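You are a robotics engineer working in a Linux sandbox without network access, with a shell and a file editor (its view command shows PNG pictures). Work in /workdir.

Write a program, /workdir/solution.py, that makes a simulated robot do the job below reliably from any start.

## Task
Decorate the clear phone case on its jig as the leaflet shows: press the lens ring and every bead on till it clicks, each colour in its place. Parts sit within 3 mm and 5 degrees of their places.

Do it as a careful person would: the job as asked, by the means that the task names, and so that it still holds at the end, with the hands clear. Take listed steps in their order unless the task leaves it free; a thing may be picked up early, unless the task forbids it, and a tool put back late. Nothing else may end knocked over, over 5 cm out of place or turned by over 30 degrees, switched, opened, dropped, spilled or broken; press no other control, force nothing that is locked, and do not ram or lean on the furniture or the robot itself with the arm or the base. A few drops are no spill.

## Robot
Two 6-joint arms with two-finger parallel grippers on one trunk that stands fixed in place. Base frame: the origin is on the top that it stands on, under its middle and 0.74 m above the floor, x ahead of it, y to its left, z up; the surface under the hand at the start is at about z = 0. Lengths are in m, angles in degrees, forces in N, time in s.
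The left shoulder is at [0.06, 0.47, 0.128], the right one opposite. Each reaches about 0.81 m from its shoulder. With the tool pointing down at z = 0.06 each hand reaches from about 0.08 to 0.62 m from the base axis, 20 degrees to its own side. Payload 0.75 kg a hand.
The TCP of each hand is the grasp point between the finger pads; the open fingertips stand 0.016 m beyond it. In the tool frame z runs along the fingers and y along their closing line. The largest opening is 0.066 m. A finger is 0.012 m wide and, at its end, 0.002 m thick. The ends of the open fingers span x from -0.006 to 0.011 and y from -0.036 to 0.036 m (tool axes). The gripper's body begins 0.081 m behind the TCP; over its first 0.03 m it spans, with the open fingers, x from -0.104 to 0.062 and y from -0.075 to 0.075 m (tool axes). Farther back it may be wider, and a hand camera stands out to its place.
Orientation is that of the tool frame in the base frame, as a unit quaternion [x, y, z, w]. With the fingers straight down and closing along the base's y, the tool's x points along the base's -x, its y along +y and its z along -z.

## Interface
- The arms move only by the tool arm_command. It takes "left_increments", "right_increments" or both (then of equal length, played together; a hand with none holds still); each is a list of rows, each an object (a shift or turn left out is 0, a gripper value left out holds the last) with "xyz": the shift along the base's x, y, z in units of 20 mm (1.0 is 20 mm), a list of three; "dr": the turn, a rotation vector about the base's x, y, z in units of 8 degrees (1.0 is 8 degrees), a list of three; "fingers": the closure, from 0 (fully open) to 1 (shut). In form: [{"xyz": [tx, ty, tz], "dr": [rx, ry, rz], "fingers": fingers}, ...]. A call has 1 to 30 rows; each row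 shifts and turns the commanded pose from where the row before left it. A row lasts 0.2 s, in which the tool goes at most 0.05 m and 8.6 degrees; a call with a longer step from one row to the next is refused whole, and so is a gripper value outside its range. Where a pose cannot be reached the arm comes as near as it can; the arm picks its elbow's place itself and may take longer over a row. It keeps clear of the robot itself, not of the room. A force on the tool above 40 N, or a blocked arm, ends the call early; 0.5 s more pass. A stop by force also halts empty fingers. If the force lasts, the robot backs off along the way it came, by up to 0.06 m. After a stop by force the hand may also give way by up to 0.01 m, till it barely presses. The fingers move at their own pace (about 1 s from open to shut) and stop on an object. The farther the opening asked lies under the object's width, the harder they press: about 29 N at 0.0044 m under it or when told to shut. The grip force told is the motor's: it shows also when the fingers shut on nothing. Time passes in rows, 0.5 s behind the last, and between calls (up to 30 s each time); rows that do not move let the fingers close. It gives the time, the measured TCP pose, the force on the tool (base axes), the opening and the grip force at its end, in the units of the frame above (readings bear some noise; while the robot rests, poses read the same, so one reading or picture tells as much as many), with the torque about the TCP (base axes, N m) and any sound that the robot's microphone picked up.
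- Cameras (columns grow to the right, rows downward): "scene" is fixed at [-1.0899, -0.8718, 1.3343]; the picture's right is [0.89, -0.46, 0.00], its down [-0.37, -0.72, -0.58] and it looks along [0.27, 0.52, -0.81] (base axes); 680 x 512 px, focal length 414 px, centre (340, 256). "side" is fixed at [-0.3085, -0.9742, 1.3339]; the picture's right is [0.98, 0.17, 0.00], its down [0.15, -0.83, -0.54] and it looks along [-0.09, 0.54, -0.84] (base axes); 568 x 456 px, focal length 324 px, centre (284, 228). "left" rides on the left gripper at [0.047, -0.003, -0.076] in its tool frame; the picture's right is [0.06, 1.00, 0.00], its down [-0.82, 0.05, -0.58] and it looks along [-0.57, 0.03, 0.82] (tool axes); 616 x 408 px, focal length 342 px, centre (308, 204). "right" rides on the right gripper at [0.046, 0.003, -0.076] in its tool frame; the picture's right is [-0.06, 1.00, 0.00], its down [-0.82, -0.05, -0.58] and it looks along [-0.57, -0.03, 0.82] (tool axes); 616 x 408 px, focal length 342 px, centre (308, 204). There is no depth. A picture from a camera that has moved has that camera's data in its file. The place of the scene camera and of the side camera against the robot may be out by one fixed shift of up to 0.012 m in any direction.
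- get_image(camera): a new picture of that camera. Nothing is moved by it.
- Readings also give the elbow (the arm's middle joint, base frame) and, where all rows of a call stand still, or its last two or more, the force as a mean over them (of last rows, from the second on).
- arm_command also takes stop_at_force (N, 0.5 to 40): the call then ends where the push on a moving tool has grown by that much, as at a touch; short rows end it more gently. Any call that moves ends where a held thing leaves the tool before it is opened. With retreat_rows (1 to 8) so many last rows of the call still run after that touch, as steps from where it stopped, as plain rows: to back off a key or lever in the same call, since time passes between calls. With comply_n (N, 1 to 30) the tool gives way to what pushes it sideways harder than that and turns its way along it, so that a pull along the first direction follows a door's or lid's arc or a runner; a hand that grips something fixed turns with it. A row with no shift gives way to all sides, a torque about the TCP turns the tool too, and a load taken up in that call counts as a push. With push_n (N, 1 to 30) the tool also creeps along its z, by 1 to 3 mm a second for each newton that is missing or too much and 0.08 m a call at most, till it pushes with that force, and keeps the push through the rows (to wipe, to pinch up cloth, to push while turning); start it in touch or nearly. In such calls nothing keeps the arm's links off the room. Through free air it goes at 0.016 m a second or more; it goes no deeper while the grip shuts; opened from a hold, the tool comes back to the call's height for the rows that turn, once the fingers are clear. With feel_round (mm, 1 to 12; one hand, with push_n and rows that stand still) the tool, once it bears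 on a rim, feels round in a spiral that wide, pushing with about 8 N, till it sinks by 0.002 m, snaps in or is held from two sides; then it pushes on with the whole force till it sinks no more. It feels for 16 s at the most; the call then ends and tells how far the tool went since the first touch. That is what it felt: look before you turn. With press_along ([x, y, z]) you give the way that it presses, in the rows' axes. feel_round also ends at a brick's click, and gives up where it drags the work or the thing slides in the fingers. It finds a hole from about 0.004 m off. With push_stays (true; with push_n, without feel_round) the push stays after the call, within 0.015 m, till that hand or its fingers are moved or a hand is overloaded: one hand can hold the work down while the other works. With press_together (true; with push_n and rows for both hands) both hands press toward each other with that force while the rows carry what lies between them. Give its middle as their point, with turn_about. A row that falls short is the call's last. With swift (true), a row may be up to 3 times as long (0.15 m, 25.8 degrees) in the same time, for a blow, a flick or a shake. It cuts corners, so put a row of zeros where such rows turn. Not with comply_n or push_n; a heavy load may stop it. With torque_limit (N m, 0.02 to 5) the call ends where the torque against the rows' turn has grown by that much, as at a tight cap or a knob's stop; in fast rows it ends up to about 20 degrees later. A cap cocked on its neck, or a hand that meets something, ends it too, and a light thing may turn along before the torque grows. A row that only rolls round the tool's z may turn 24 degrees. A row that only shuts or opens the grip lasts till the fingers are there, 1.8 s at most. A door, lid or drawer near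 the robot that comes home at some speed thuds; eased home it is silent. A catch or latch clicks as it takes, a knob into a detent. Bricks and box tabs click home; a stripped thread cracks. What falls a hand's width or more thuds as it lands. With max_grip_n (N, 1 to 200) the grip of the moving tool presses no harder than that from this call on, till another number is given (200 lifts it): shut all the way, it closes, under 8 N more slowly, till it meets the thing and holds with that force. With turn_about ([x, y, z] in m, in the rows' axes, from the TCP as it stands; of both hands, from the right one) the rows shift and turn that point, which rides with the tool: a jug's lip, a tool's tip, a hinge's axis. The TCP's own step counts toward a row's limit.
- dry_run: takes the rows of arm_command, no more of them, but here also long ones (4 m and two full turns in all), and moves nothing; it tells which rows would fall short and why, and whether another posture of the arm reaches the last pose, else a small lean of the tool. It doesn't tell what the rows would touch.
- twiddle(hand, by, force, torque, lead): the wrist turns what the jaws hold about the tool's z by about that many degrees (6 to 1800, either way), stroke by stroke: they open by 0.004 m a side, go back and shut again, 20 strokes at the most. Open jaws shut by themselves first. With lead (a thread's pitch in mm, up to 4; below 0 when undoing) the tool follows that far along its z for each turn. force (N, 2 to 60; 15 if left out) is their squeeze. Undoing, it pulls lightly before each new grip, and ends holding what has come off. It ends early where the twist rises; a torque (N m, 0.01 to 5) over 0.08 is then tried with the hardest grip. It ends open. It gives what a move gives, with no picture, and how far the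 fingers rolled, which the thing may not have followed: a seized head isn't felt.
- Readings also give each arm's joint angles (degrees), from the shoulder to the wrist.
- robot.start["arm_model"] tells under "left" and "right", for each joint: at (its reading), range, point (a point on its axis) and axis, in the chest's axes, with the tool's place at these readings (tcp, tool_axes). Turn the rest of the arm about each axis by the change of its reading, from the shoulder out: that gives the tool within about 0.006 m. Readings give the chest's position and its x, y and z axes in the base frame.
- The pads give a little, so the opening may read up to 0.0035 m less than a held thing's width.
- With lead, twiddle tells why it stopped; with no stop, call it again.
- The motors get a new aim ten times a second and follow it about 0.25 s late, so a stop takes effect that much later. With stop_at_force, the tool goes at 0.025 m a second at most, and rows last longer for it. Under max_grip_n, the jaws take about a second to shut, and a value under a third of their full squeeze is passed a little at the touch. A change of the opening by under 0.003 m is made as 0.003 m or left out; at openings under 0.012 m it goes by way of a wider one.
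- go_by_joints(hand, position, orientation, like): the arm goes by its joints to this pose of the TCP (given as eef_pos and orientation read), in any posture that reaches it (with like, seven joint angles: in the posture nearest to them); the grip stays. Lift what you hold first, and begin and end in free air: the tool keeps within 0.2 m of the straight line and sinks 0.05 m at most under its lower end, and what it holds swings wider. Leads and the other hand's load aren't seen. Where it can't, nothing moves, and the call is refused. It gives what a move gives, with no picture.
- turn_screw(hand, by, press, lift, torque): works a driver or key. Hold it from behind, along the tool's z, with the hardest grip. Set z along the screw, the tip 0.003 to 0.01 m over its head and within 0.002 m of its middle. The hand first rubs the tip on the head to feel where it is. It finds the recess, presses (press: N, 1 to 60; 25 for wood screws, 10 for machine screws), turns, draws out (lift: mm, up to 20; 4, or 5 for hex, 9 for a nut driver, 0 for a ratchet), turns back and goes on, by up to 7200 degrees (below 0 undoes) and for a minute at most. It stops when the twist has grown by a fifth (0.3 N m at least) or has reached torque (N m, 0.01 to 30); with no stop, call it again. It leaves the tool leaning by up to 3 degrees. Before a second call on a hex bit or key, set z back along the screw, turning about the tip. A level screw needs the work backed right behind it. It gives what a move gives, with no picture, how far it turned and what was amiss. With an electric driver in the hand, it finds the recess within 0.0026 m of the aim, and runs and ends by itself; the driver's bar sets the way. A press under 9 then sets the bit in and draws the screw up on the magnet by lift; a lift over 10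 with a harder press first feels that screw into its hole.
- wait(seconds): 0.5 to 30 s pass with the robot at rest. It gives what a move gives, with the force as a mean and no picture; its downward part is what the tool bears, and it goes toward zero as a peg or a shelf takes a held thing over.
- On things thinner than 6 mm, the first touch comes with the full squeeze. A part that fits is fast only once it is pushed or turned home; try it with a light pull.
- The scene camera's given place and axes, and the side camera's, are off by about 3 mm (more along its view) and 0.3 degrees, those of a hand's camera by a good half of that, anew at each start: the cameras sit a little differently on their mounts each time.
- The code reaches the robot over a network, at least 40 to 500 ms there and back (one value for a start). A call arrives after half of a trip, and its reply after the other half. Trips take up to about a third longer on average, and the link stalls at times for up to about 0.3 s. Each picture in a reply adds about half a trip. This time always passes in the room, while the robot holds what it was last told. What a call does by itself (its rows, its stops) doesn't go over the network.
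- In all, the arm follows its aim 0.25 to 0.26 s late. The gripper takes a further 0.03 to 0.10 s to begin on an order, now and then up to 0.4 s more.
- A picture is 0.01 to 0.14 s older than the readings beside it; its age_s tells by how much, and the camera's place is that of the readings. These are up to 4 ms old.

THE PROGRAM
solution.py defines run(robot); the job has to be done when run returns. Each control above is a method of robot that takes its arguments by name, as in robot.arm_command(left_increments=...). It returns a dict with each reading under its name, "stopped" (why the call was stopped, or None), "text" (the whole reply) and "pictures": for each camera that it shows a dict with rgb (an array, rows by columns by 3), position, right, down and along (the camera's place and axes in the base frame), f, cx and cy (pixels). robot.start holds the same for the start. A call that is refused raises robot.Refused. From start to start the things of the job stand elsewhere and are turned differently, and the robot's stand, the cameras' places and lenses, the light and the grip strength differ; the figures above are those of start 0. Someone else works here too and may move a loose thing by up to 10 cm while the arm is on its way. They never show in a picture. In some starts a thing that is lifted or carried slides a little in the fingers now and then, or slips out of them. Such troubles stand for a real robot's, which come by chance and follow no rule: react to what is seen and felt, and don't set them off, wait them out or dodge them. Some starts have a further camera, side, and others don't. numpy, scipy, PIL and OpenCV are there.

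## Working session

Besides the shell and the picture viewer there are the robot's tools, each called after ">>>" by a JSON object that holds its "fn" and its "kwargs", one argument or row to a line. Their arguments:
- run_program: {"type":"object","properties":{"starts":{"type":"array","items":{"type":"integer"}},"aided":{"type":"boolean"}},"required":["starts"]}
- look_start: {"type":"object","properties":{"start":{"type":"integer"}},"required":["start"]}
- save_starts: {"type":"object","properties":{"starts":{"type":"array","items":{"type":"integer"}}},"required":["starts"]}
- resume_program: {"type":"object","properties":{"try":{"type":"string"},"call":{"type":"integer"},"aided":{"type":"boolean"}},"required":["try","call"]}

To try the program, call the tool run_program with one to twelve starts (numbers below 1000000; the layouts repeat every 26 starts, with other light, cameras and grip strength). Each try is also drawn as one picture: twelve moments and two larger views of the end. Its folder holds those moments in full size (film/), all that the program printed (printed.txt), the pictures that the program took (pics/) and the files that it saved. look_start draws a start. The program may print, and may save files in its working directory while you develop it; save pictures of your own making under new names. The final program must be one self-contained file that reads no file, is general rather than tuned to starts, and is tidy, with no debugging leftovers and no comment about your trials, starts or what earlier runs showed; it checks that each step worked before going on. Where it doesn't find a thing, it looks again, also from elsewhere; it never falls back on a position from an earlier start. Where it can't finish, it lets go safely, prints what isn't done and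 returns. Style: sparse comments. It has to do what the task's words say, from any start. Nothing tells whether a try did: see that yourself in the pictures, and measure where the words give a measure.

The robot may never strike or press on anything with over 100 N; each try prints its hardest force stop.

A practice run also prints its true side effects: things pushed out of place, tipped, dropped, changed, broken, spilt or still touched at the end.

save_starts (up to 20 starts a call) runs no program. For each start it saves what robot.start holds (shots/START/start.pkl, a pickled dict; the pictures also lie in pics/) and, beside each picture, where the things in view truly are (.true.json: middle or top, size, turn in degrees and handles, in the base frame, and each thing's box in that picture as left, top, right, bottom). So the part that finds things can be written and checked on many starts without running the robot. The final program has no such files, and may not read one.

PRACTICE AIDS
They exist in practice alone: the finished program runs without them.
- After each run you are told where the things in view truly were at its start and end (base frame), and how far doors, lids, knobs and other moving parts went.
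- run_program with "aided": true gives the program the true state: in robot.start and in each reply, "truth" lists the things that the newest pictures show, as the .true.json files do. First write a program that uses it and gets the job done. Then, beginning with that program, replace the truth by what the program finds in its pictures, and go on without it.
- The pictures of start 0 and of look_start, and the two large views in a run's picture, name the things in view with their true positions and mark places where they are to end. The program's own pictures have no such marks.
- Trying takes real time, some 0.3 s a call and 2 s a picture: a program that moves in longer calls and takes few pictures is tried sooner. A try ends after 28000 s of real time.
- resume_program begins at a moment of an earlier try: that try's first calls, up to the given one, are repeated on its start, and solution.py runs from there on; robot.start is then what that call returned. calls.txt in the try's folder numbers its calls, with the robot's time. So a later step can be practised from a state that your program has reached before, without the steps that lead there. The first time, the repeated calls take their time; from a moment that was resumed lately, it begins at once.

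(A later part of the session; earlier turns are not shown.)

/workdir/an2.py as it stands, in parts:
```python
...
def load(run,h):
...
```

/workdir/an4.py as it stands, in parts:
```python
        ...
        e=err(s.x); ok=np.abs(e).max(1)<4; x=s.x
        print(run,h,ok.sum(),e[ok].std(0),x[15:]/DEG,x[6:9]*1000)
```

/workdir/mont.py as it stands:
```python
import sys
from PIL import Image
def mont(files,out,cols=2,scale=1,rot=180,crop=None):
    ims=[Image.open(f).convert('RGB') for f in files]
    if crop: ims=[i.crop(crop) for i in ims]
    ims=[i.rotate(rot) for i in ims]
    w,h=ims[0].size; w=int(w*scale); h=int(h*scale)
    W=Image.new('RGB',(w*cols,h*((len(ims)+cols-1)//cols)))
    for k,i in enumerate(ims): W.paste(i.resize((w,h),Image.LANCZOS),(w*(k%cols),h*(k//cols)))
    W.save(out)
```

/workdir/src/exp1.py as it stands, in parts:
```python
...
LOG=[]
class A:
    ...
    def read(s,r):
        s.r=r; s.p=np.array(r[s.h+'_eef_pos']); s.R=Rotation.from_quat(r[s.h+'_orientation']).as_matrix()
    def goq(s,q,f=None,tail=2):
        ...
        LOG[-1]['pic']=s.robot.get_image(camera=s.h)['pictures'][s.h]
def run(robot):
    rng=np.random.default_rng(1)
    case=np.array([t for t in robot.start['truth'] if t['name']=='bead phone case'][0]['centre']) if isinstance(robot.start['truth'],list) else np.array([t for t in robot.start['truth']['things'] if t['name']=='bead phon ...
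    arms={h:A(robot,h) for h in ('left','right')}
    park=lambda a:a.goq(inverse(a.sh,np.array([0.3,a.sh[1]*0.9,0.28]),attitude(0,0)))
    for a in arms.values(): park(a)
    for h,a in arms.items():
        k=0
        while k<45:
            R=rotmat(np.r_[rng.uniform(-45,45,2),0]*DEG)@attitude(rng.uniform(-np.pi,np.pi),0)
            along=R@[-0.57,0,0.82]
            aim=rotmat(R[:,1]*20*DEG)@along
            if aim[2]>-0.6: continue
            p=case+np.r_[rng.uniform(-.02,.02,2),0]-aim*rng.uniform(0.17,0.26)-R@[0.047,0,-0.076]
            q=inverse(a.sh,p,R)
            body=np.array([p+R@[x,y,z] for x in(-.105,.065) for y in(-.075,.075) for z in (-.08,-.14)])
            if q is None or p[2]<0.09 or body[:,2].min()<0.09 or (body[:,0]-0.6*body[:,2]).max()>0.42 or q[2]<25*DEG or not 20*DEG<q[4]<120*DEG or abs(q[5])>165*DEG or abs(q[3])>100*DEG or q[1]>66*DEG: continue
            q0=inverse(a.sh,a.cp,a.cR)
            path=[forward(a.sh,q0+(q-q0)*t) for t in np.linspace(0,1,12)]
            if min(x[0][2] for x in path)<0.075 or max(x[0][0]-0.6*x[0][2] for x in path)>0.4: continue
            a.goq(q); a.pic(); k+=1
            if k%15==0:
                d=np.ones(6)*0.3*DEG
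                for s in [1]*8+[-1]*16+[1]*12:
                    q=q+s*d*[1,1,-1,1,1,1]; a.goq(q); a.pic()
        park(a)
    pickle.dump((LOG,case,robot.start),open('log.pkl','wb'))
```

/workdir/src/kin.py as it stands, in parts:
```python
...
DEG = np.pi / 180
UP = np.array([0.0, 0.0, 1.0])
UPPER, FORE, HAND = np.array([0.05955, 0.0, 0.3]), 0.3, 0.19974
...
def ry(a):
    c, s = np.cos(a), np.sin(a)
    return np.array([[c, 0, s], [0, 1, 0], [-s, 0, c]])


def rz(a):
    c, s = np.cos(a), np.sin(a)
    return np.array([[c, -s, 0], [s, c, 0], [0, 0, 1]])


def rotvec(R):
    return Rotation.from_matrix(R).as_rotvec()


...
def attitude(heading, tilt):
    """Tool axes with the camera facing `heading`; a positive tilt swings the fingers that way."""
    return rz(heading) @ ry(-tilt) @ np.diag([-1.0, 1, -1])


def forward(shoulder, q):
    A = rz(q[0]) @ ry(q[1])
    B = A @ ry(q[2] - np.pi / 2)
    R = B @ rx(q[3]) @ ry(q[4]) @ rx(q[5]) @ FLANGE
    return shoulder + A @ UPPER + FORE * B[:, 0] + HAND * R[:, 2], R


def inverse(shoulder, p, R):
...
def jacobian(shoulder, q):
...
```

```bash
cd /workdir; sed -i 's/^for kind in .*/for kind in ([0,1],):/; s/e\[ok\].std(0),/1.48*np.median(np.abs(e[ok]),0),np.sort(np.abs(e[ok,3:]).max(1))[-4:],/' an4.py; python3 an4.py; python3 - <<'EOF'
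from an2 import *
np.set_printoptions(precision=2)
for run in ('005_start3','005_start5'):
  for h in ('left','right'):
    E,sh,*_=load(run,h); E=[l for l in E[1:] if l['n']>1]
    X=[];Y=[]
    for l in E:
        p,R=forward(sh,l['q']); J=jacobian(sh,l['q'])
        tq=lambda j,v:J[3:,j]@np.cross(v,-UP)
        X.append([[1,np.sign(l['dq'][j]),l['dq'][j]/l['n']/DEG,tq(j,R[:,2]),tq(j,R[:,0])] for j in range(6)]); Y.append((l['qc']-l['q'])/DEG)
    X=np.array(X);Y=np.array(Y)
    for j in range(6):
        x=np.linalg.lstsq(X[:,j],Y[:,j],rcond=None)[0]; print(run,h,j,x,Y[:,j].std().round(2),(X[:,j]@x-Y[:,j]).std().round(2))
EOF
```

```text
== [0, 1]
005_start3 left 41 [0.21 0.16 0.13 0.06 0.04 0.03] [0.31 0.33 0.64 1.63] [-0.04 -0.57] [6.26 0.58 0.29]
005_start3 right 37 [0.15 0.13 0.20 0.03 0.04 0.04] [0.16 0.19 0.20 0.21] [-0.07  0.01] [-9.88 -2.10 -0.60]
005_start5 left 19 [0.26 0.32 0.34 0.18 0.05 0.06] [0.29 0.54 0.56 0.73] [-0.45  0.43] [ 2.33  6.20 -1.66]
005_start5 right 37 [0.10 0.15 0.17 0.05 0.04 0.03] [0.14 0.15 0.16 0.21] [-0.11 -0.32] [-4.27  3.08 -0.77]
005_start3 left 0 [-0.05  0.09 -0.05  0.00  0.00] 0.35 0.35
005_start3 left 1 [-1.57  0.59  0.28  2.82 -0.89] 1.43 1.07
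005_start3 left 2 [ 1.99 -0.17  0.20 -4.18  1.60] 2.45 2.08
005_start3 left 3 [ 0.40  0.07  0.06  0.06 -0.96] 1.06 0.85
005_start3 left 4 [-1.76 -0.20  0.12  0.74 -1.39] 1.74 1.51
005_start3 left 5 [-0.42 -0.38  0.06  0.00  0.79] 1.09 1.06
005_start3 right 0 [-0.05  0.26 -0.14  0.00  0.00] 0.37 0.33
005_start3 right 1 [-0.85  0.89  0.09  1.41 -0.73] 1.14 0.44
005_start3 right 2 [ 0.26  0.19  0.12 -0.60  1.03] 1.09 0.72
005_start3 right 3 [-0.10  0.05  0.06 -0.95 -0.90] 1.37 1.15
005_start3 right 4 [-0.91  0.07  0.09 -0.33 -1.42] 1.3 0.89
005_start3 right 5 [-0.08 -1.65  0.21  0.00  0.61] 1.37 1.24
005_start5 left 0 [-0.07  0.11 -0.07  0.00  0.00] 0.29 0.28
005_start5 left 1 [-1.07  0.72  0.14  1.57 -0.57] 1.12 0.66
005_start5 left 2 [ 0.31  0.45  0.05 -1.07  0.68] 1.13 0.89
005_start5 left 3 [ 0.16  0.21 -0.02  0.05 -0.50] 0.78 0.72
005_start5 left 4 [-1.02  0.32  0.01  0.22 -0.90] 1.1 0.89
005_start5 left 5 [-0.30  0.11 -0.02  0.00  0.44] 0.7 0.68
005_start5 right 0 [ 0.07  0.34 -0.17  0.00  0.00] 0.35 0.29
005_start5 right 1 [-1.29  0.84  0.01  1.80 -0.81] 1.16 0.63
005_start5 right 2 [ 0.87  0.46 -0.08 -1.10  1.35] 1.45 1.1
005_start5 right 3 [-0.26  0.04  0.02 -1.42 -1.02] 1.4 1.04
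005_start5 right 4 [-1.06  0.04 -0.06 -1.25 -1.73] 1.41 1.01
005_start5 right 5 [ 0.12  0.80 -0.10  0.00  1.53] 1.44 1.31
```

```bash
cd /workdir
python3 - <<'EOF'
s=open('/workdir/src/exp1.py').read()
s=s[:s.index('def run')]+'''
def run(robot):
    np.set_printoptions(suppress=True,linewidth=200,precision=1,floatmode='fixed')
    arms={h:A(robot,h) for h in ('left','right')}
    a=arms['left']; a.goq(inverse(a.sh,np.array([0.3,a.sh[1]*0.9,0.28]),attitude(0,0)))
    a=arms['right']; h='right'
    def show(tag):
        r=a.r; q=np.delete(r[h+'_joint angles'],2)
        print(tag,a.p*1000,(a.cp-a.p)*1000,rotvec(a.cR@a.R.T)/DEG,inverse(a.sh,a.cp,a.cR)/DEG-q,r[h+'_wrist_force'],r[h+'_ft_torque'])
    def step(d,tag,tail=2):
        a.goq(inverse(a.sh,a.cp+np.array(d)/1000,a.cR),tail=tail); show(tag)
    a.goq(inverse(a.sh,np.array([0.328,0.03,0.09]),attitude(1.0,0)),1.0); show('at')
    for k in range(6): step([0,0,-0.01],'tiny')
    for k in range(12): step([0,0,-2],'2mm')
    for k in range(4): step([0,0,-0.1],'.1')
    for k in range(14):
        step([0,0,-4],'4mm')
        if a.r[h+'_wrist_force'][2]>28: break
    for k in range(7): step([0,0,8],'up')
    step([0,0,50],'up')
    a.goq(inverse(a.sh,np.array([0.328,0.03,0.09]),attitude(0.3,0.75)),1.0); show('tilt')
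    step([0,0,-30],'dn')
    for k in range(10):
        step([0,0,-4],'4mm')
        if a.r[h+'_wrist_force'][2]>15: break
    step([0,0,80],'up')
    pickle.dump(LOG,open('log.pkl','wb'))
'''
open('/workdir/src/exp2.py','w').write(s)
EOF
cat src/kin.py src/exp2.py > solution.py
```

```text
(no output)
```

>>> {"fn": "run_program", "kwargs": {
  "starts": [1],
  "aided": true
}}

```text
start 1: the program ran to its end; ended at 82 s after 56 calls; force stops 0; side effects: none; picture: runs/006_start1/film.png
truly, at the start (base frame, m): lens ring middle [0.433, -0.179, 0.011], turned -117.0 degrees; yellow bead middle [0.402, -0.13, 0.015], turned 44.0 degrees; green bead middle [0.415, -0.264, 0.007], turned 43.0 degrees; green bead middle [0.305, -0.145, 0.019], turned -90.0 degrees; blue bead middle [0.424, -0.06, 0.007], turned -133.0 degrees; green bead middle [0.383, 0.139, 0.015], turned -116.0 degrees; red bead middle [0.392, 0.202, 0.015], turned 78.0 degrees; green bead middle [0.35, 0.253, 0.019], turned -90.0 degrees; yellow bead middle [0.461, 0.133, 0.007], turned 155.0 degrees; red bead middle [0.311, 0.106, 0.007], turned -174.0 degrees; green bead middle [0.349, 0.29, 0.007], turned 11.0 degrees; right bead board middle [0.328, -0.145, 0.007], turned -90.0 degrees; left bead board middle [0.328, 0.205, 0.007], turned -90.0 degrees; bead phone case middle [0.328, 0.03, 0.029], turned -90.0 degrees; case jig middle [0.328, 0.03, 0.015], turned -90.0 degrees; bead case leaflet middle [0.591, 0.056, 0.133], turned -83.0 degrees
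truly, at the end (base frame, m): lens ring middle [0.433, -0.179, 0.011], turned -117.0 degrees; blue bead middle [0.424, -0.06, 0.007], turned -133.0 degrees; green bead middle [0.383, 0.139, 0.015], turned -116.0 degrees; red bead middle [0.392, 0.202, 0.015], turned 78.0 degrees; green bead middle [0.35, 0.253, 0.019], turned -90.0 degrees; yellow bead middle [0.461, 0.133, 0.007], turned 155.0 degrees; red bead middle [0.311, 0.106, 0.007], turned -174.0 degrees; green bead middle [0.349, 0.29, 0.007], turned 11.0 degrees; bead phone case middle [0.328, 0.03, 0.029], turned -90.0 degrees; case jig middle [0.328, 0.03, 0.015], turned -90.0 degrees; right bead board middle [0.328, -0.145, 0.007], turned -90.0 degrees; left bead board middle [0.328, 0.205, 0.007], turned -90.0 degrees; bead case leaflet middle [0.591, 0.056, 0.133], turned -83.0 degrees; denim shorts middle [0.297, 0.614, 0.033], its own corners (two of the hem, then the upper outer ends) [[0.287, 0.568, 0.001], [0.417, 0.577, 0.001], [0.415, 0.682, 0.006], [0.267, 0.707, 0.002]], the middle of its top edge [0.373, 0.634, 0.001], 18% lying open
3 -0.8  0.2  0.5] [-6.2, -12.1, 8.5] [0.05, 0.03, -0.01]
up [328.8  27.8  51.6] [-0.8  2.2 -6.1] [-0.9 -0.5  0.1] [ 0.4  1.3 -1.3 -0.8  0.5  0.5] [-4.9, -10.6, 2.6] [0.12, -0.1, -0.01]
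up [328.1  27.0  55.4] [-0.1  3.0 -1.9] [-0.2 -0.8 -0.0] [ 0.4  0.7 -1.1 -0.8  0.2  0.5] [-6.0, -11.5, -1.2] [0.05, -0.14, 0.01]
up [327.7  26.2  59.7] [0.3 3.8 1.8] [-0.0 -0.9  0.1] [ 0.4  0.5 -1.4 -0.8  0.4  0.5] [-5.1, -11.1, -2.3] [0.11, -0.1, -0.01]
up [327.4  25.7  64.4] [0.6 4.3 5.1] [ 0.2 -1.1  0.1] [ 0.4  0.4 -1.8 -0.8  0.6  0.5] [-3.7, -8.9, -2.7] [0.12, -0.1, -0.02]
up [327.1  25.1  69.7] [0.9 4.9 7.8] [ 0.5 -1.2  0.1] [ 0.4  0.4 -2.3 -0.8  0.8  0.5] [-3.6, -7.8, -2.9] [0.07, -0.08, 0.03]
up [326.1  24.3 127.1] [1.9 5.7 0.4] [-0.2 -0.8  0.1] [ 0.4  3.2 -6.2 -0.8  2.8  0.3] [-6.7, -12.3, -2.8] [0.12, -0.08, -0.03]
tilt [327.4  25.2  72.1] [ 0.6  4.8 17.9] [ 1.8 -0.6 -0.3] [ 0.2 -1.1 -1.3  0.1  0.8  0.0] [3.5, 8.5, -2.4] [-0.1, 0.02, -0.09]
dn [327.5  27.6  67.4] [ 0.5  2.4 -7.4] [-0.7  0.1 -0.4] [ 0.1  1.4 -1.1  0.0  0.6  0.1] [0.9, 1.3, 2.5] [-0.08, 0.02, -0.09]
4mm [327.3  27.2  62.7] [ 0.7  2.8 -6.7] [-0.5  0.1 -0.4] [ 0.1  1.4 -1.3  0.1  0.5  0.0] [0.3, 1.3, 1.8] [-0.09, 0.04, -0.11]
4mm [327.2  27.8  59.7] [ 0.8  2.2 -7.7] [-0.6  0.2 -0.5] [ 0.1  1.5 -1.2  0.1  0.6  0.1] [0.4, 0.7, 1.8] [-0.06, 0.02, -0.12]
4mm [327.4  27.3  54.2] [ 0.6  2.7 -6.2] [-0.4  0.1 -0.4] [ 0.1  1.3 -1.2  0.2  0.6  0.1] [-1.3, -0.7, 1.9] [-0.11, 0.02, -0.12]
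4mm [327.6  28.0  51.5] [ 0.4  2.0 -7.5] [-0.6  0.3 -0.5] [ 0.1  1.4 -1.2  0.4  0.7 -0.1] [0.0, 1.6, 3.8] [-0.09, 0.01, -0.14]
4mm [328.2  29.2  51.1] [ -0.2   0.8 -11.1] [-1.0  0.5 -0.6] [ 0.1  1.7 -1.2  0.7  0.7 -0.2] [-1.2, -0.9, 7.0] [-0.13, 0.0, -0.15]
4mm [328.5  29.6  51.0] [ -0.5   0.4 -15.0] [-1.3  0.8 -0.6] [ 0.1  2.1 -1.1  0.7  0.6 -0.1] [-1.6, -2.1, 9.1] [-0.17, -0.01, -0.11]
4mm [329.0  30.2  51.0] [ -1.0  -0.2 -19.0] [-1.6  1.1 -0.6] [ 0.0  2.4 -1.1  1.1  0.5 -0.3] [-2.3, -2.6, 12.8] [-0.16, -0.03, -0.11]
4mm [329.7  32.5  50.9] [ -1.7  -2.5 -22.9] [-2.0  1.5 -1.2] [ 0.0  2.7 -1.1  1.5  0.8 -0.1] [0.2, 1.2, 12.1] [-0.08, -0.06, -0.08]
4mm [330.0  33.4  50.7] [ -2.0  -3.4 -26.7] [-2.4  1.7 -1.1] [ 0.0  3.1 -0.9  1.5  0.7 -0.2] [0.1, -0.5, 15.0] [-0.06, -0.06, -0.12]
4mm [330.6  34.7  50.7] [ -2.6  -4.7 -30.7] [-2.9  1.9 -1.0] [ 0.0  3.3 -0.8  1.8  0.8 -0.5] [0.1, 2.1, 16.6] [-0.06, -0.05, -0.1]
up [325.0  23.6  77.6] [ 3.0  6.4 22.4] [ 2.1 -0.6 -0.8] [ 0.0 -1.1 -2.2  0.4  1.3 -0.3] [0.7, 1.3, -4.2] [0.04, -0.02, 0.1]
```

```bash
cd /workdir; head -40 runs/006_start1/printed.txt
```

```text
at [327.3  23.4  90.0] [ 0.7  6.6 -0.0] [ 0.1 -1.0  0.6] [ 0.5  1.5 -2.8 -0.8  0.6  0.1] [-6.3, -11.2, -1.5] [-0.14, 0.01, -0.03]
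tiny [327.3  23.4  90.0] [ 0.7  6.6 -0.0] [ 0.1 -1.0  0.6] [ 0.5  1.5 -2.8 -0.8  0.6  0.1] [-5.4, -10.4, -1.1] [-0.1, 0.04, 0.01]
tiny [327.3  23.4  90.0] [ 0.7  6.6 -0.0] [ 0.1 -1.0  0.6] [ 0.5  1.5 -2.8 -0.8  0.6  0.1] [-6.1, -10.0, -1.8] [-0.15, 0.03, -0.07]
tiny [327.3  23.4  90.0] [ 0.7  6.6 -0.0] [ 0.1 -1.0  0.6] [ 0.5  1.5 -2.8 -0.8  0.6  0.1] [-4.6, -10.7, -1.5] [-0.15, 0.04, -0.01]
tiny [327.3  23.4  90.0] [ 0.7  6.6 -0.0] [ 0.1 -1.0  0.6] [ 0.5  1.5 -2.8 -0.8  0.6  0.1] [-5.1, -11.6, -1.0] [-0.15, 0.02, 0.0]
tiny [327.3  23.4  90.0] [ 0.7  6.6 -0.1] [ 0.1 -1.0  0.6] [ 0.5  1.5 -2.8 -0.8  0.6  0.1] [-5.6, -11.2, -1.5] [-0.17, 0.03, -0.02]
tiny [327.3  23.4  90.0] [ 0.7  6.6 -0.1] [ 0.1 -1.0  0.6] [ 0.5  1.5 -2.8 -0.8  0.6  0.1] [-5.8, -10.0, -3.0] [-0.13, 0.05, -0.01]
2mm [327.5  23.8  89.2] [ 0.5  6.2 -1.3] [ 0.2 -1.1  0.4] [ 0.5  1.4 -2.3 -0.8  0.3  0.1] [-5.7, -10.5, -1.3] [-0.12, 0.04, 0.0]
2mm [327.9  24.7  87.6] [ 0.1  5.3 -1.7] [ 0.2 -1.1  0.4] [ 0.5  0.9 -1.5 -0.8 -0.1  0.1] [-5.7, -11.4, -1.1] [-0.11, 0.05, 0.0]
2mm [328.8  26.5  87.5] [-0.8  3.5 -3.6] [-0.4 -0.7  0.4] [ 0.5  0.9 -1.1 -0.8  0.1  0.1] [1.0, 1.2, 2.8] [-0.13, 0.04, -0.04]
2mm [329.1  26.9  86.0] [-1.1  3.1 -4.1] [-0.4 -0.6  0.4] [ 0.5  0.9 -1.0 -0.8  0.1  0.1] [1.3, 1.8, 2.6] [-0.13, 0.05, 0.01]
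2mm [328.7  25.9  79.1] [-0.7  4.1  0.8] [-0.2 -0.9  0.1] [ 0.5  0.9 -1.8 -0.8  0.7  0.4] [1.6, 5.1, 1.8] [-0.14, 0.07, -0.01]
2mm [328.7  26.0  78.0] [-0.7  4.0 -0.1] [-0.2 -0.9  0.1] [ 0.5  0.9 -1.7 -0.8  0.5  0.4] [-0.9, -2.9, 1.5] [-0.11, 0.02, 0.01]
2mm [328.3  26.5  75.7] [-0.3  3.5  0.2] [-0.2 -0.8  0.1] [ 0.5  0.9 -1.7 -0.8  0.7  0.4] [2.2, 2.7, 2.4] [-0.13, -0.01, -0.02]
2mm [327.9  26.8  74.7] [ 0.1  3.2 -0.8] [-0.2 -0.8  0.1] [ 0.4  0.9 -1.5 -0.8  0.4  0.4] [0.5, -1.4, 1.8] [-0.11, 0.01, 0.02]
2mm [328.1  26.8  73.5] [-0.1  3.2 -1.6] [-0.4 -0.7  0.1] [ 0.4  0.9 -1.4 -0.8  0.4  0.4] [1.6, 3.3, 2.3] [-0.14, 0.04, 0.0]
2mm [328.3  26.9  71.9] [-0.3  3.1 -2.0] [-0.4 -0.7  0.1] [ 0.4  0.9 -1.4 -0.8  0.4  0.4] [3.1, 3.8, 2.3] [-0.18, 0.03, -0.01]
2mm [328.5  27.2  70.9] [-0.5  2.8 -3.0] [-0.4 -0.6  0.1] [ 0.4  0.9 -1.2 -0.8  0.3  0.4] [1.0, 2.8, 3.4] [-0.15, 0.02, -0.04]
2mm [328.5  27.2  70.9] [-0.5  2.8 -5.0] [-0.4 -0.6  0.1] [ 0.4  1.0 -0.8 -0.8 -0.0  0.4] [0.1, 0.2, 1.4] [-0.18, 0.04, -0.02]
.1 [328.4  27.0  68.4] [-0.4  3.0 -2.6] [-0.4 -0.6  0.1] [ 0.4  1.0 -1.3 -0.8  0.3  0.4] [1.3, 2.9, 1.8] [-0.14, 0.05, 0.04]
.1 [328.4  27.0  68.4] [-0.4  3.0 -2.7] [-0.4 -0.6  0.1] [ 0.4  1.0 -1.3 -0.8  0.3  0.4] [2.2, 3.0, 2.8] [-0.12, 0.05, -0.02]
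.1 [328.4  27.0  68.4] [-0.4  3.0 -2.8] [-0.4 -0.6  0.1] [ 0.4  1.0 -1.3 -0.8  0.3  0.4] [1.0, 0.5, 1.9] [-0.17, 0.01, 0.03]
.1 [328.4  27.0  68.4] [-0.4  3.0 -2.9] [-0.4 -0.6  0.1] [ 0.4  1.0 -1.3 -0.8  0.3  0.4] [0.1, 0.3, 1.6] [-0.15, 0.02, 0.01]
4mm [328.8  28.3  66.1] [-0.8  1.7 -4.6] [-0.6 -0.5  0.1] [ 0.4  0.8 -0.7 -0.8  0.2  0.4] [0.9, 1.2, 3.0] [-0.16, 0.03, 0.04]
4mm [328.2  27.2  60.2] [-0.2  2.8 -2.7] [-0.4 -0.6  0.1] [ 0.4  0.9 -1.2 -0.8  0.3  0.4] [2.0, 3.8, 1.7] [-0.13, 0.03, -0.03]
4mm [328.7  28.0  57.8] [-0.7  2.0 -4.3] [-0.6 -0.6  0.1] [ 0.4  0.9 -0.8 -0.8  0.2  0.4] [1.0, 1.3, 3.0] [-0.14, 0.01, 0.01]
4mm [328.7  27.7  53.0] [-0.7  2.3 -3.5] [-0.5 -0.7  0.1] [ 0.4  0.9 -1.0 -0.8  0.3  0.5] [-0.4, -1.4, 2.5] [-0.14, 0.04, 0.04]
4mm [328.6  27.4  51.5] [-0.6  2.6 -6.0] [-0.6 -0.5  0.1] [ 0.5  1.2 -1.2 -0.8  0.3  0.5] [4.1, 7.2, 13.3] [-0.28, 0.09, -0.01]
4mm [328.7  27.6  51.5] [ -0.7   2.4 -10.0] [-0.8 -0.4  0.1] [ 0.5  1.4 -0.7 -0.8 -0.3  0.5] [2.9, 4.5, 16.0] [-0.33, 0.13, 0.04]
4mm [328.7  27.6  51.5] [ -0.7   2.4 -14.0] [-1.0 -0.4  0.1] [ 0.5  1.7 -0.5 -0.8 -0.6  0.5] [2.2, 2.3, 18.4] [-0.39, 0.2, 0.03]
4mm [328.7  27.6  51.6] [ -0.7   2.4 -18.1] [-1.3 -0.3  0.1] [ 0.5  2.3 -0.8 -0.8 -0.5  0.5] [1.3, 1.2, 20.0] [-0.46, 0.21, 0.0]
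4mm [328.7  27.5  51.6] [ -0.7   2.5 -22.1] [-1.5 -0.1  0.1] [ 0.5  2.9 -1.3 -0.8 -0.3  0.5] [1.6, -1.8, 21.7] [-0.45, 0.22, 0.03]
4mm [328.7  27.5  51.6] [ -0.7   2.5 -26.1] [-1.5 -0.1  0.1] [ 0.5  3.1 -0.9 -0.8 -0.8  0.5] [-1.6, -6.3, 23.5] [-0.55, 0.27, 0.0]
4mm [328.7  27.5  51.6] [ -0.7   2.5 -30.1] [-1.7  0.1  0.1] [ 0.5  3.4 -0.8 -0.8 -1.2  0.5] [-2.9, -6.7, 29.3] [-0.63, 0.34, -0.01]
up [328.7  27.5  51.6] [ -0.7   2.5 -22.1] [-1.7  0.1  0.1] [ 0.5  3.0 -1.6 -0.8 -0.0  0.5] [-2.2, -5.0, 20.2] [-0.39, 0.17, 0.0]
up [328.7  27.6  51.6] [ -0.7   2.4 -14.1] [-1.2 -0.2  0.1] [ 0.5  2.1 -1.3 -0.8  0.2  0.5] [-6.2, -12.1, 8.5] [0.05, 0.03, -0.01]
up [328.8  27.8  51.6] [-0.8  2.2 -6.1] [-0.9 -0.5  0.1] [ 0.4  1.3 -1.3 -0.8  0.5  0.5] [-4.9, -10.6, 2.6] [0.12, -0.1, -0.01]
up [328.1  27.0  55.4] [-0.1  3.0 -1.9] [-0.2 -0.8 -0.0] [ 0.4  0.7 -1.1 -0.8  0.2  0.5] [-6.0, -11.5, -1.2] [0.05, -0.14, 0.01]
up [327.7  26.2  59.7] [0.3 3.8 1.8] [-0.0 -0.9  0.1] [ 0.4  0.5 -1.4 -0.8  0.4  0.5] [-5.1, -11.1, -2.3] [0.11, -0.1, -0.01]
up [327.4  25.7  64.4] [0.6 4.3 5.1] [ 0.2 -1.1  0.1] [ 0.4  0.4 -1.8 -0.8  0.6  0.5] [-3.7, -8.9, -2.7] [0.12, -0.1, -0.02]
```

```bash
cd /workdir; python3 - <<'EOF'
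s=open('/workdir/src/exp1.py').read()
s=s[:s.index('def run')]+'''
def run(robot):
    arms={h:A(robot,h) for h in ('left','right')}
    a=arms['left']; a.goq(inverse(a.sh,np.array([0.3,a.sh[1]*0.9,0.28]),attitude(0,0)))
    a=arms['right']; h='right'
    q=inverse(a.sh,np.array([0.328,-0.05,0.12]),attitude(1.0,0.3)); a.goq(q,1.0); a.goq(q)
    out=[]
    for j,st,n in ((0,.04,22),(1,.08,40),(2,.08,30),(3,.08,22),(4,.08,22)):
        for sg in (1,-1):
            v=[]
            for k in range(n):
                p=a.p; q=q+np.eye(6)[j]*st*sg*DEG; a.goq(q,tail=0); J=jacobian(a.sh,q)[:3,j]
                v.append((a.p-p)@J/(J@J)/DEG)
            out.append('%d %+.2f: '%(j,st*sg)+' '.join('%d'%round(x*100) for x in v))
    print('\\n'.join(out))
    pickle.dump(LOG,open('log.pkl','wb'))
'''
open('/workdir/src/exp2.py','w').write(s)
EOF
cat src/kin.py src/exp2.py > solution.py
```

```text
(no output)
```

>>> {"fn": "run_program", "kwargs": {
  "starts": [0],
  "aided": true
}}

```text
start 0: the program ran to its end; ended at 214 s after 275 calls; force stops 0; side effects: none; picture: runs/007_start0/film.png
truly, at the start (base frame, m): lens ring middle [0.4, -0.295, 0.013], turned -90.0 degrees; yellow bead middle [0.425, -0.233, 0.015], turned 127.0 degrees; blue bead middle [0.387, -0.19, 0.007], turned 85.0 degrees; denim shorts middle [0.297, 0.464, 0.033], its own corners (two of the hem, then the upper outer ends) [[0.287, 0.418, 0.001], [0.417, 0.427, 0.001], [0.416, 0.532, 0.006], [0.267, 0.557, 0.002]], the middle of its top edge [0.373, 0.484, 0.001], 18% lying open; right bead board middle [0.328, -0.295, 0.007], turned -90.0 degrees; bead phone case middle [0.328, -0.12, 0.029], turned -90.0 degrees; case jig middle [0.328, -0.12, 0.015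], turned -90.0 degrees; bead case leaflet middle [0.579, -0.066, 0.133], turned -88.0 degrees
truly, at the end (base frame, m): lens ring middle [0.4, -0.295, 0.013], turned -90.0 degrees; yellow bead middle [0.267, -0.034, 0.007], turned 177.0 degrees; green bead middle [0.362, -0.051, 0.007], turned 26.0 degrees; green bead middle [0.386, 0.043, 0.015], turned 92.0 degrees; bead phone case middle [0.328, -0.12, 0.029], turned -90.0 degrees; case jig middle [0.328, -0.12, 0.015], turned -90.0 degrees; left bead board middle [0.328, 0.055, 0.007], turned -90.0 degrees; bead case leaflet middle [0.579, -0.066, 0.133], turned -88.0 degrees; denim shorts middle [0.297, 0.464, 0.033], its own corners (two of the hem, then the upper outer ends) [[0.287, 0.418, 0.001], [0.417, 0.427, 0.001], [0.416, 0.532, 0.006], [0.267, 0.557, 0.002]], the middle of its top edge [0.373, 0.484, 0.001], 18% lying open; right bead board middle [0.328, -0.295, 0.007], turned -90.0 degrees; round tape measure middle [0.068, -0.09, -0.253], turned -90.0 degrees
0 +0.04: 0 0 6 0 10 0 7 0 11 0 0 1 0 0 13 0 16 0 0 0 9 6
0 -0.04: 0 0 0 0 0 0 0 -7 -5 0 0 -7 0 -7 0 -1 0 -12 -5 -4 -5 0
1 +0.08: 0 0 0 0 9 8 36 0 0 0 8 32 1 12 5 1 10 21 22 1 9 2 0 11 10 4 19 23 14 0 6 1 13 0 0 3 7 9 5 1
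1 -0.08: 1 -1 1 0 0 1 0 -1 0 1 0 0 0 5 0 -1 0 0 0 1 -1 -4 0 0 0 0 0 5 0 -14 0 0 0 -35 -1 -1 -10 0 -17 -2
2 +0.08: 0 -9 4 0 7 14 16 24 0 0 -1 0 10 0 1 0 9 7 0 8 0 16 12 0 8 14 4 20 9 0
2 -0.08: 0 0 6 7 0 -24 -5 -15 -2 2 -5 0 -4 0 -1 -9 -20 -26 -8 -10 0 -1 -20 -4 0 -21 -2 -7 -10 -5
3 +0.08: -11 0 0 15 0 -3 2 15 2 0 13 0 0 -1 81 -19 0 12 4 0 15 0
3 -0.08: 0 0 0 0 -3 -16 0 0 0 -19 0 -1 0 0 -59 -12 0 -1 0 0 -12 -5
4 +0.08: 0 0 0 0 0 0 65 -8 0 0 -2 0 0 0 51 9 0 0 0 0 0 34
4 -0.08: 0 0 -26 -13 0 0 0 -8 -34 0 -1 -1 0 -37 0 -1 0 -43 -6 0 0 0
```

```bash
cd /workdir; python3 - <<'EOF'
from an1 import *
L=pickle.load(open('runs/007_start0/log.pkl','rb'))[2:]
Q=np.array([np.delete(l['r']['right_joint angles'],2) for l in L]); D=np.round(np.diff(Q,axis=0)*10).astype(int)
i=0
for j,n in ((0,22),(1,40),(2,30),(3,22),(4,22)):
    print('ramp',j)
    for k in range(6):
        print('  ',k,''.join('.' if d==0 else (str(d) if d>0 else 'abcdefghijk'[-d-1]) for d in D[i:i+2*n,k]))
    i+=2*n
print(np.diff([l['r']['clock'] for l in L])[:20])
EOF
```

```text
ramp 0
   0 ..1.1.1.1.....1.2...1.........a..a.a...a.aa.
   1 ....1...........1...........................
   2 ........1...................................
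   3 .....a.............................1........
   4 ........a...................................
   5 ........1..b........11.......ba....aa2......
ramp 1
   0 .........................a...............................................a......
   1 ....113....4.1..113..1.111221.1.3...11...............................a...c..a.b.
   2 ....1.....1......1..............b...............................................
   3 .......................................................1....11.aa...1b...31...b.
   4 ...aaa1...a1...aa.3....b...1....2...b.......11...b...2.a...2.b.1....1a.1.c..1...
   5 .........................a..................................aa......2....b......
ramp 2
   0 ............................................................
   1 .b...ab.....................................................
   2 ..1.1431....11...1.1.21.11111....1.da...a....abca...c..b..b.
   3 .......1......c....1...1..b..1a......a1...2.b....b...2.....2
   4 ..b..bb5....b.1.......a..a.1....12.22e.11...a.111a...a....1b
   5 ..............1...........1..........2......1....1.........e
ramp 3
   0 ............................................
   1 ............................................
   2 ............................................
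   3 a..2...2..2...7b.1..2......a...b....ga....aa
   4 ...b..1a..1...a..11.b..........1.......1..b1
   5 ......3.......a1..........a.........3.....d.
ramp 4
   0 ............................................
   1 ............................................
   2 .......a.............a.......a..............
   3 ......c..2....1......c..21....b....2...a....
   4 ......7.......51.....6..ba....c..a.d...d....
   5 .......1......a....................a........
[0.8 0.8 0.7 0.8 0.7 0.8 0.8 0.7 0.8 0.8 0.7 0.8 0.7 0.8 0.8 0.7 0.8 0.7 0.8 0.8]
```

```bash
cd /workdir; cat > an5.py <<'EOF'
from an2 import *
np.set_printoptions(precision=2)
def grav(sh,q):
    J=jacobian(sh,q); p,R=forward(sh,q)
    w=p-HAND*R[:,2]; A=rz(q[0])@ry(q[1]); el=sh+A@UPPER
    tq=lambda j,v:J[3:,j]@np.cross(v,-UP)
    return np.array([0,tq(1,w-sh+0.05*R[:,2]+0.7*(el-sh)),tq(2,w-el+0.05*R[:,2]),tq(3,R[:,2]),tq(4,R[:,2]),tq(5,R[:,0])])
for G in (0,1):
 for run in ('005_start3','005_start5'):
  for h in ('left','right'):
    E,sh,*_=load(run,h); E=[l for l in E[1:] if l['n']>1]
    A=[];b=[];Ji=[]
    for l in E:
        p,R=np.array(l['r'][h+'_eef_pos']),Rotation.from_quat(l['r'][h+'_orientation']).as_matrix(); J=jacobian(sh,l['q']); W=np.array([1,1,1,.2,.2,.2])
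        A.append(np.c_[np.eye(6)[:,:3],np.r_[np.zeros((3,3)),R],J*np.tanh(l['dq']/(1.5*DEG)),G*J*grav(sh,l['q'])]*W[:,None]); b.append(np.r_[l['cp']-p,rotvec(l['cR']@R.T)]*W); Ji.append(np.linalg.inv(J*W[:,None]))
    A=np.array(A);b=np.array(b); x=np.linalg.lstsq(A.reshape(-1,18),b.ravel(),rcond=None)[0]; e=A@x-b
    print(run,h,'d',x[:3]*1000,x[3:6]/DEG,'f',x[6:12]/DEG,'g',x[13:]/DEG if G else ''); print('     res',e.std(0)*1000,np.einsum('nij,nj->ni',np.array(Ji),e).std(0)/DEG)
EOF
python3 an5.py
```

```text
005_start3 left d [ 1.22 -1.76  3.88] [-0.80  0.35 -0.01] f [0.14 0.89 0.33 0.16 0.29 0.15] g 
     res [0.75 1.08 2.90 1.44 1.33 0.80] [0.15 2.63 5.00 1.26 2.49 1.96]
005_start3 right d [1.66 1.89 4.97] [ 0.74  0.59 -0.10] f [0.16 0.81 0.28 0.20 0.17 0.23] g 
     res [1.03 0.95 2.43 1.20 0.99 0.80] [0.19 0.67 0.84 0.92 0.54 1.45]
005_start5 left d [ 1.31 -2.22  6.15] [-0.76  0.13 -0.06] f [0.11 0.89 0.47 0.13 0.41 0.23] g 
     res [0.78 0.87 3.59 1.76 1.22 0.74] [0.15 0.94 1.15 0.97 0.76 1.38]
005_start5 right d [0.94 1.95 6.07] [ 0.81  0.62 -0.16] f [0.16 0.82 0.27 0.20 0.10 0.21] g 
     res [0.62 0.66 3.38 1.34 1.20 0.63] [0.11 0.86 1.32 1.01 0.74 1.60]
005_start3 left d [ 0.64 -0.67 -9.40] [-0.97  0.72 -0.05] f [0.13 1.17 0.42 0.09 0.19 0.16] g [-2.25 -0.89 -0.51 -0.52  0.21]
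     res [0.70 0.64 1.87 0.72 0.50 0.48] [0.10 0.51 0.99 0.22 0.50 0.36]
005_start3 right d [ 0.82  0.51 -6.99] [ 0.89  0.74 -0.08] f [0.14 0.99 0.38 0.11 0.17 0.16] g [-2.16 -1.29 -0.54 -0.30  0.24]
     res [1.02 0.67 1.04 0.63 0.51 0.56] [0.16 0.22 0.26 0.18 0.19 0.23]
005_start5 left d [ 0.48 -0.86 -6.29] [-0.81  0.58 -0.07] f [0.12 1.07 0.45 0.12 0.18 0.18] g [-2.17 -1.26 -0.56 -0.37 -0.02]
     res [0.50 0.50 2.68 1.09 0.59 0.48] [0.08 0.40 0.38 0.16 0.29 0.21]
005_start5 right d [ 0.59  1.15 -7.94] [ 0.74  0.77 -0.13] f [0.15 1.05 0.33 0.06 0.10 0.21] g [-2.40 -0.68 -0.57 -0.11  0.18]
     res [0.54 0.49 2.45 0.83 0.75 0.47] [0.08 0.32 0.26 0.21 0.23 0.25]
```

```bash
cd /workdir
python3 -c "
from mont import *
mont([f'shots/{i}/pics/000_right.png' for i in range(4,29)],'my/a.png',5,0.55)"
```

```text
(no output)
```

View /workdir/my/a.png

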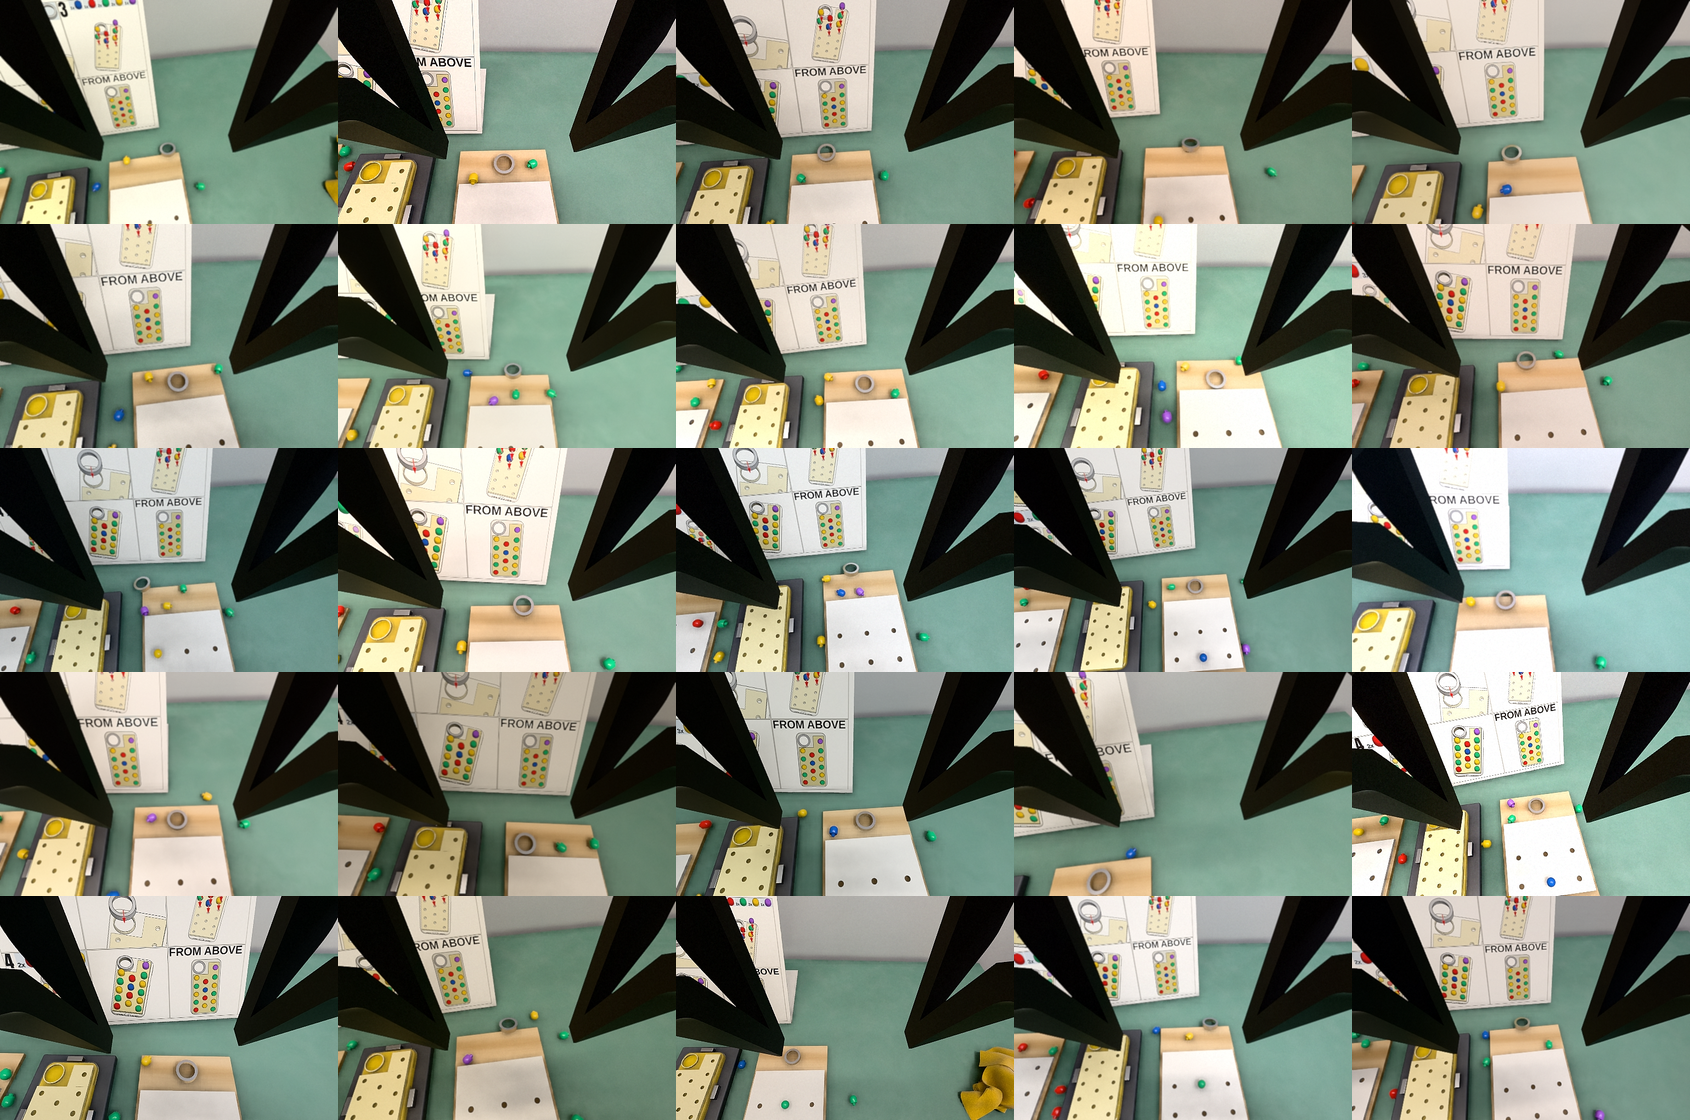

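```bash
cd /workdir; python3 - <<'EOF'
import pickle,json,numpy as np,cv2
from PIL import Image
tiles=[]
for i,c in ((0,'side'),(2,'scene'),(3,'scene'),(4,'scene'),(7,'scene'),(8,'scene'),(27,'scene'),(9,'side'),(11,'side'),(26,'scene'),(13,'scene'),(18,'side')):
    p=pickle.load(open(f'shots/{i}/start.pkl','rb'))['pictures'][c]
    cy=[x for x in json.load(open(f'shots/{i}/pics/000_scene.true.json'))['things'] if x['name']=='bead phone case'][0]['centre'][1]
    X,Y=np.meshgrid(np.arange(0.7,-0.1,-0.002),cy+np.arange(0.55,-0.55,-0.002),indexing='ij')
    P=np.stack([X,Y,0*X],-1)-p['position']; z=P@p['along']
    t=cv2.remap(p['rgb'],(P@p['right']/z*p['f']+p['cx']).astype('f'),(P@p['down']/z*p['f']+p['cy']).astype('f'),cv2.INTER_CUBIC)
    t[::50,::4]=255; t[::4,25::50]=255; cv2.putText(t,f'{i} {cy}',(5,20),0,.6,(255,0,0),2); tiles.append(t)
Image.fromarray(np.vstack([np.hstack(tiles[k:k+3]) for k in range(0,12,3)])).save('my/a.png')
EOF
```

```text
(no output)
```

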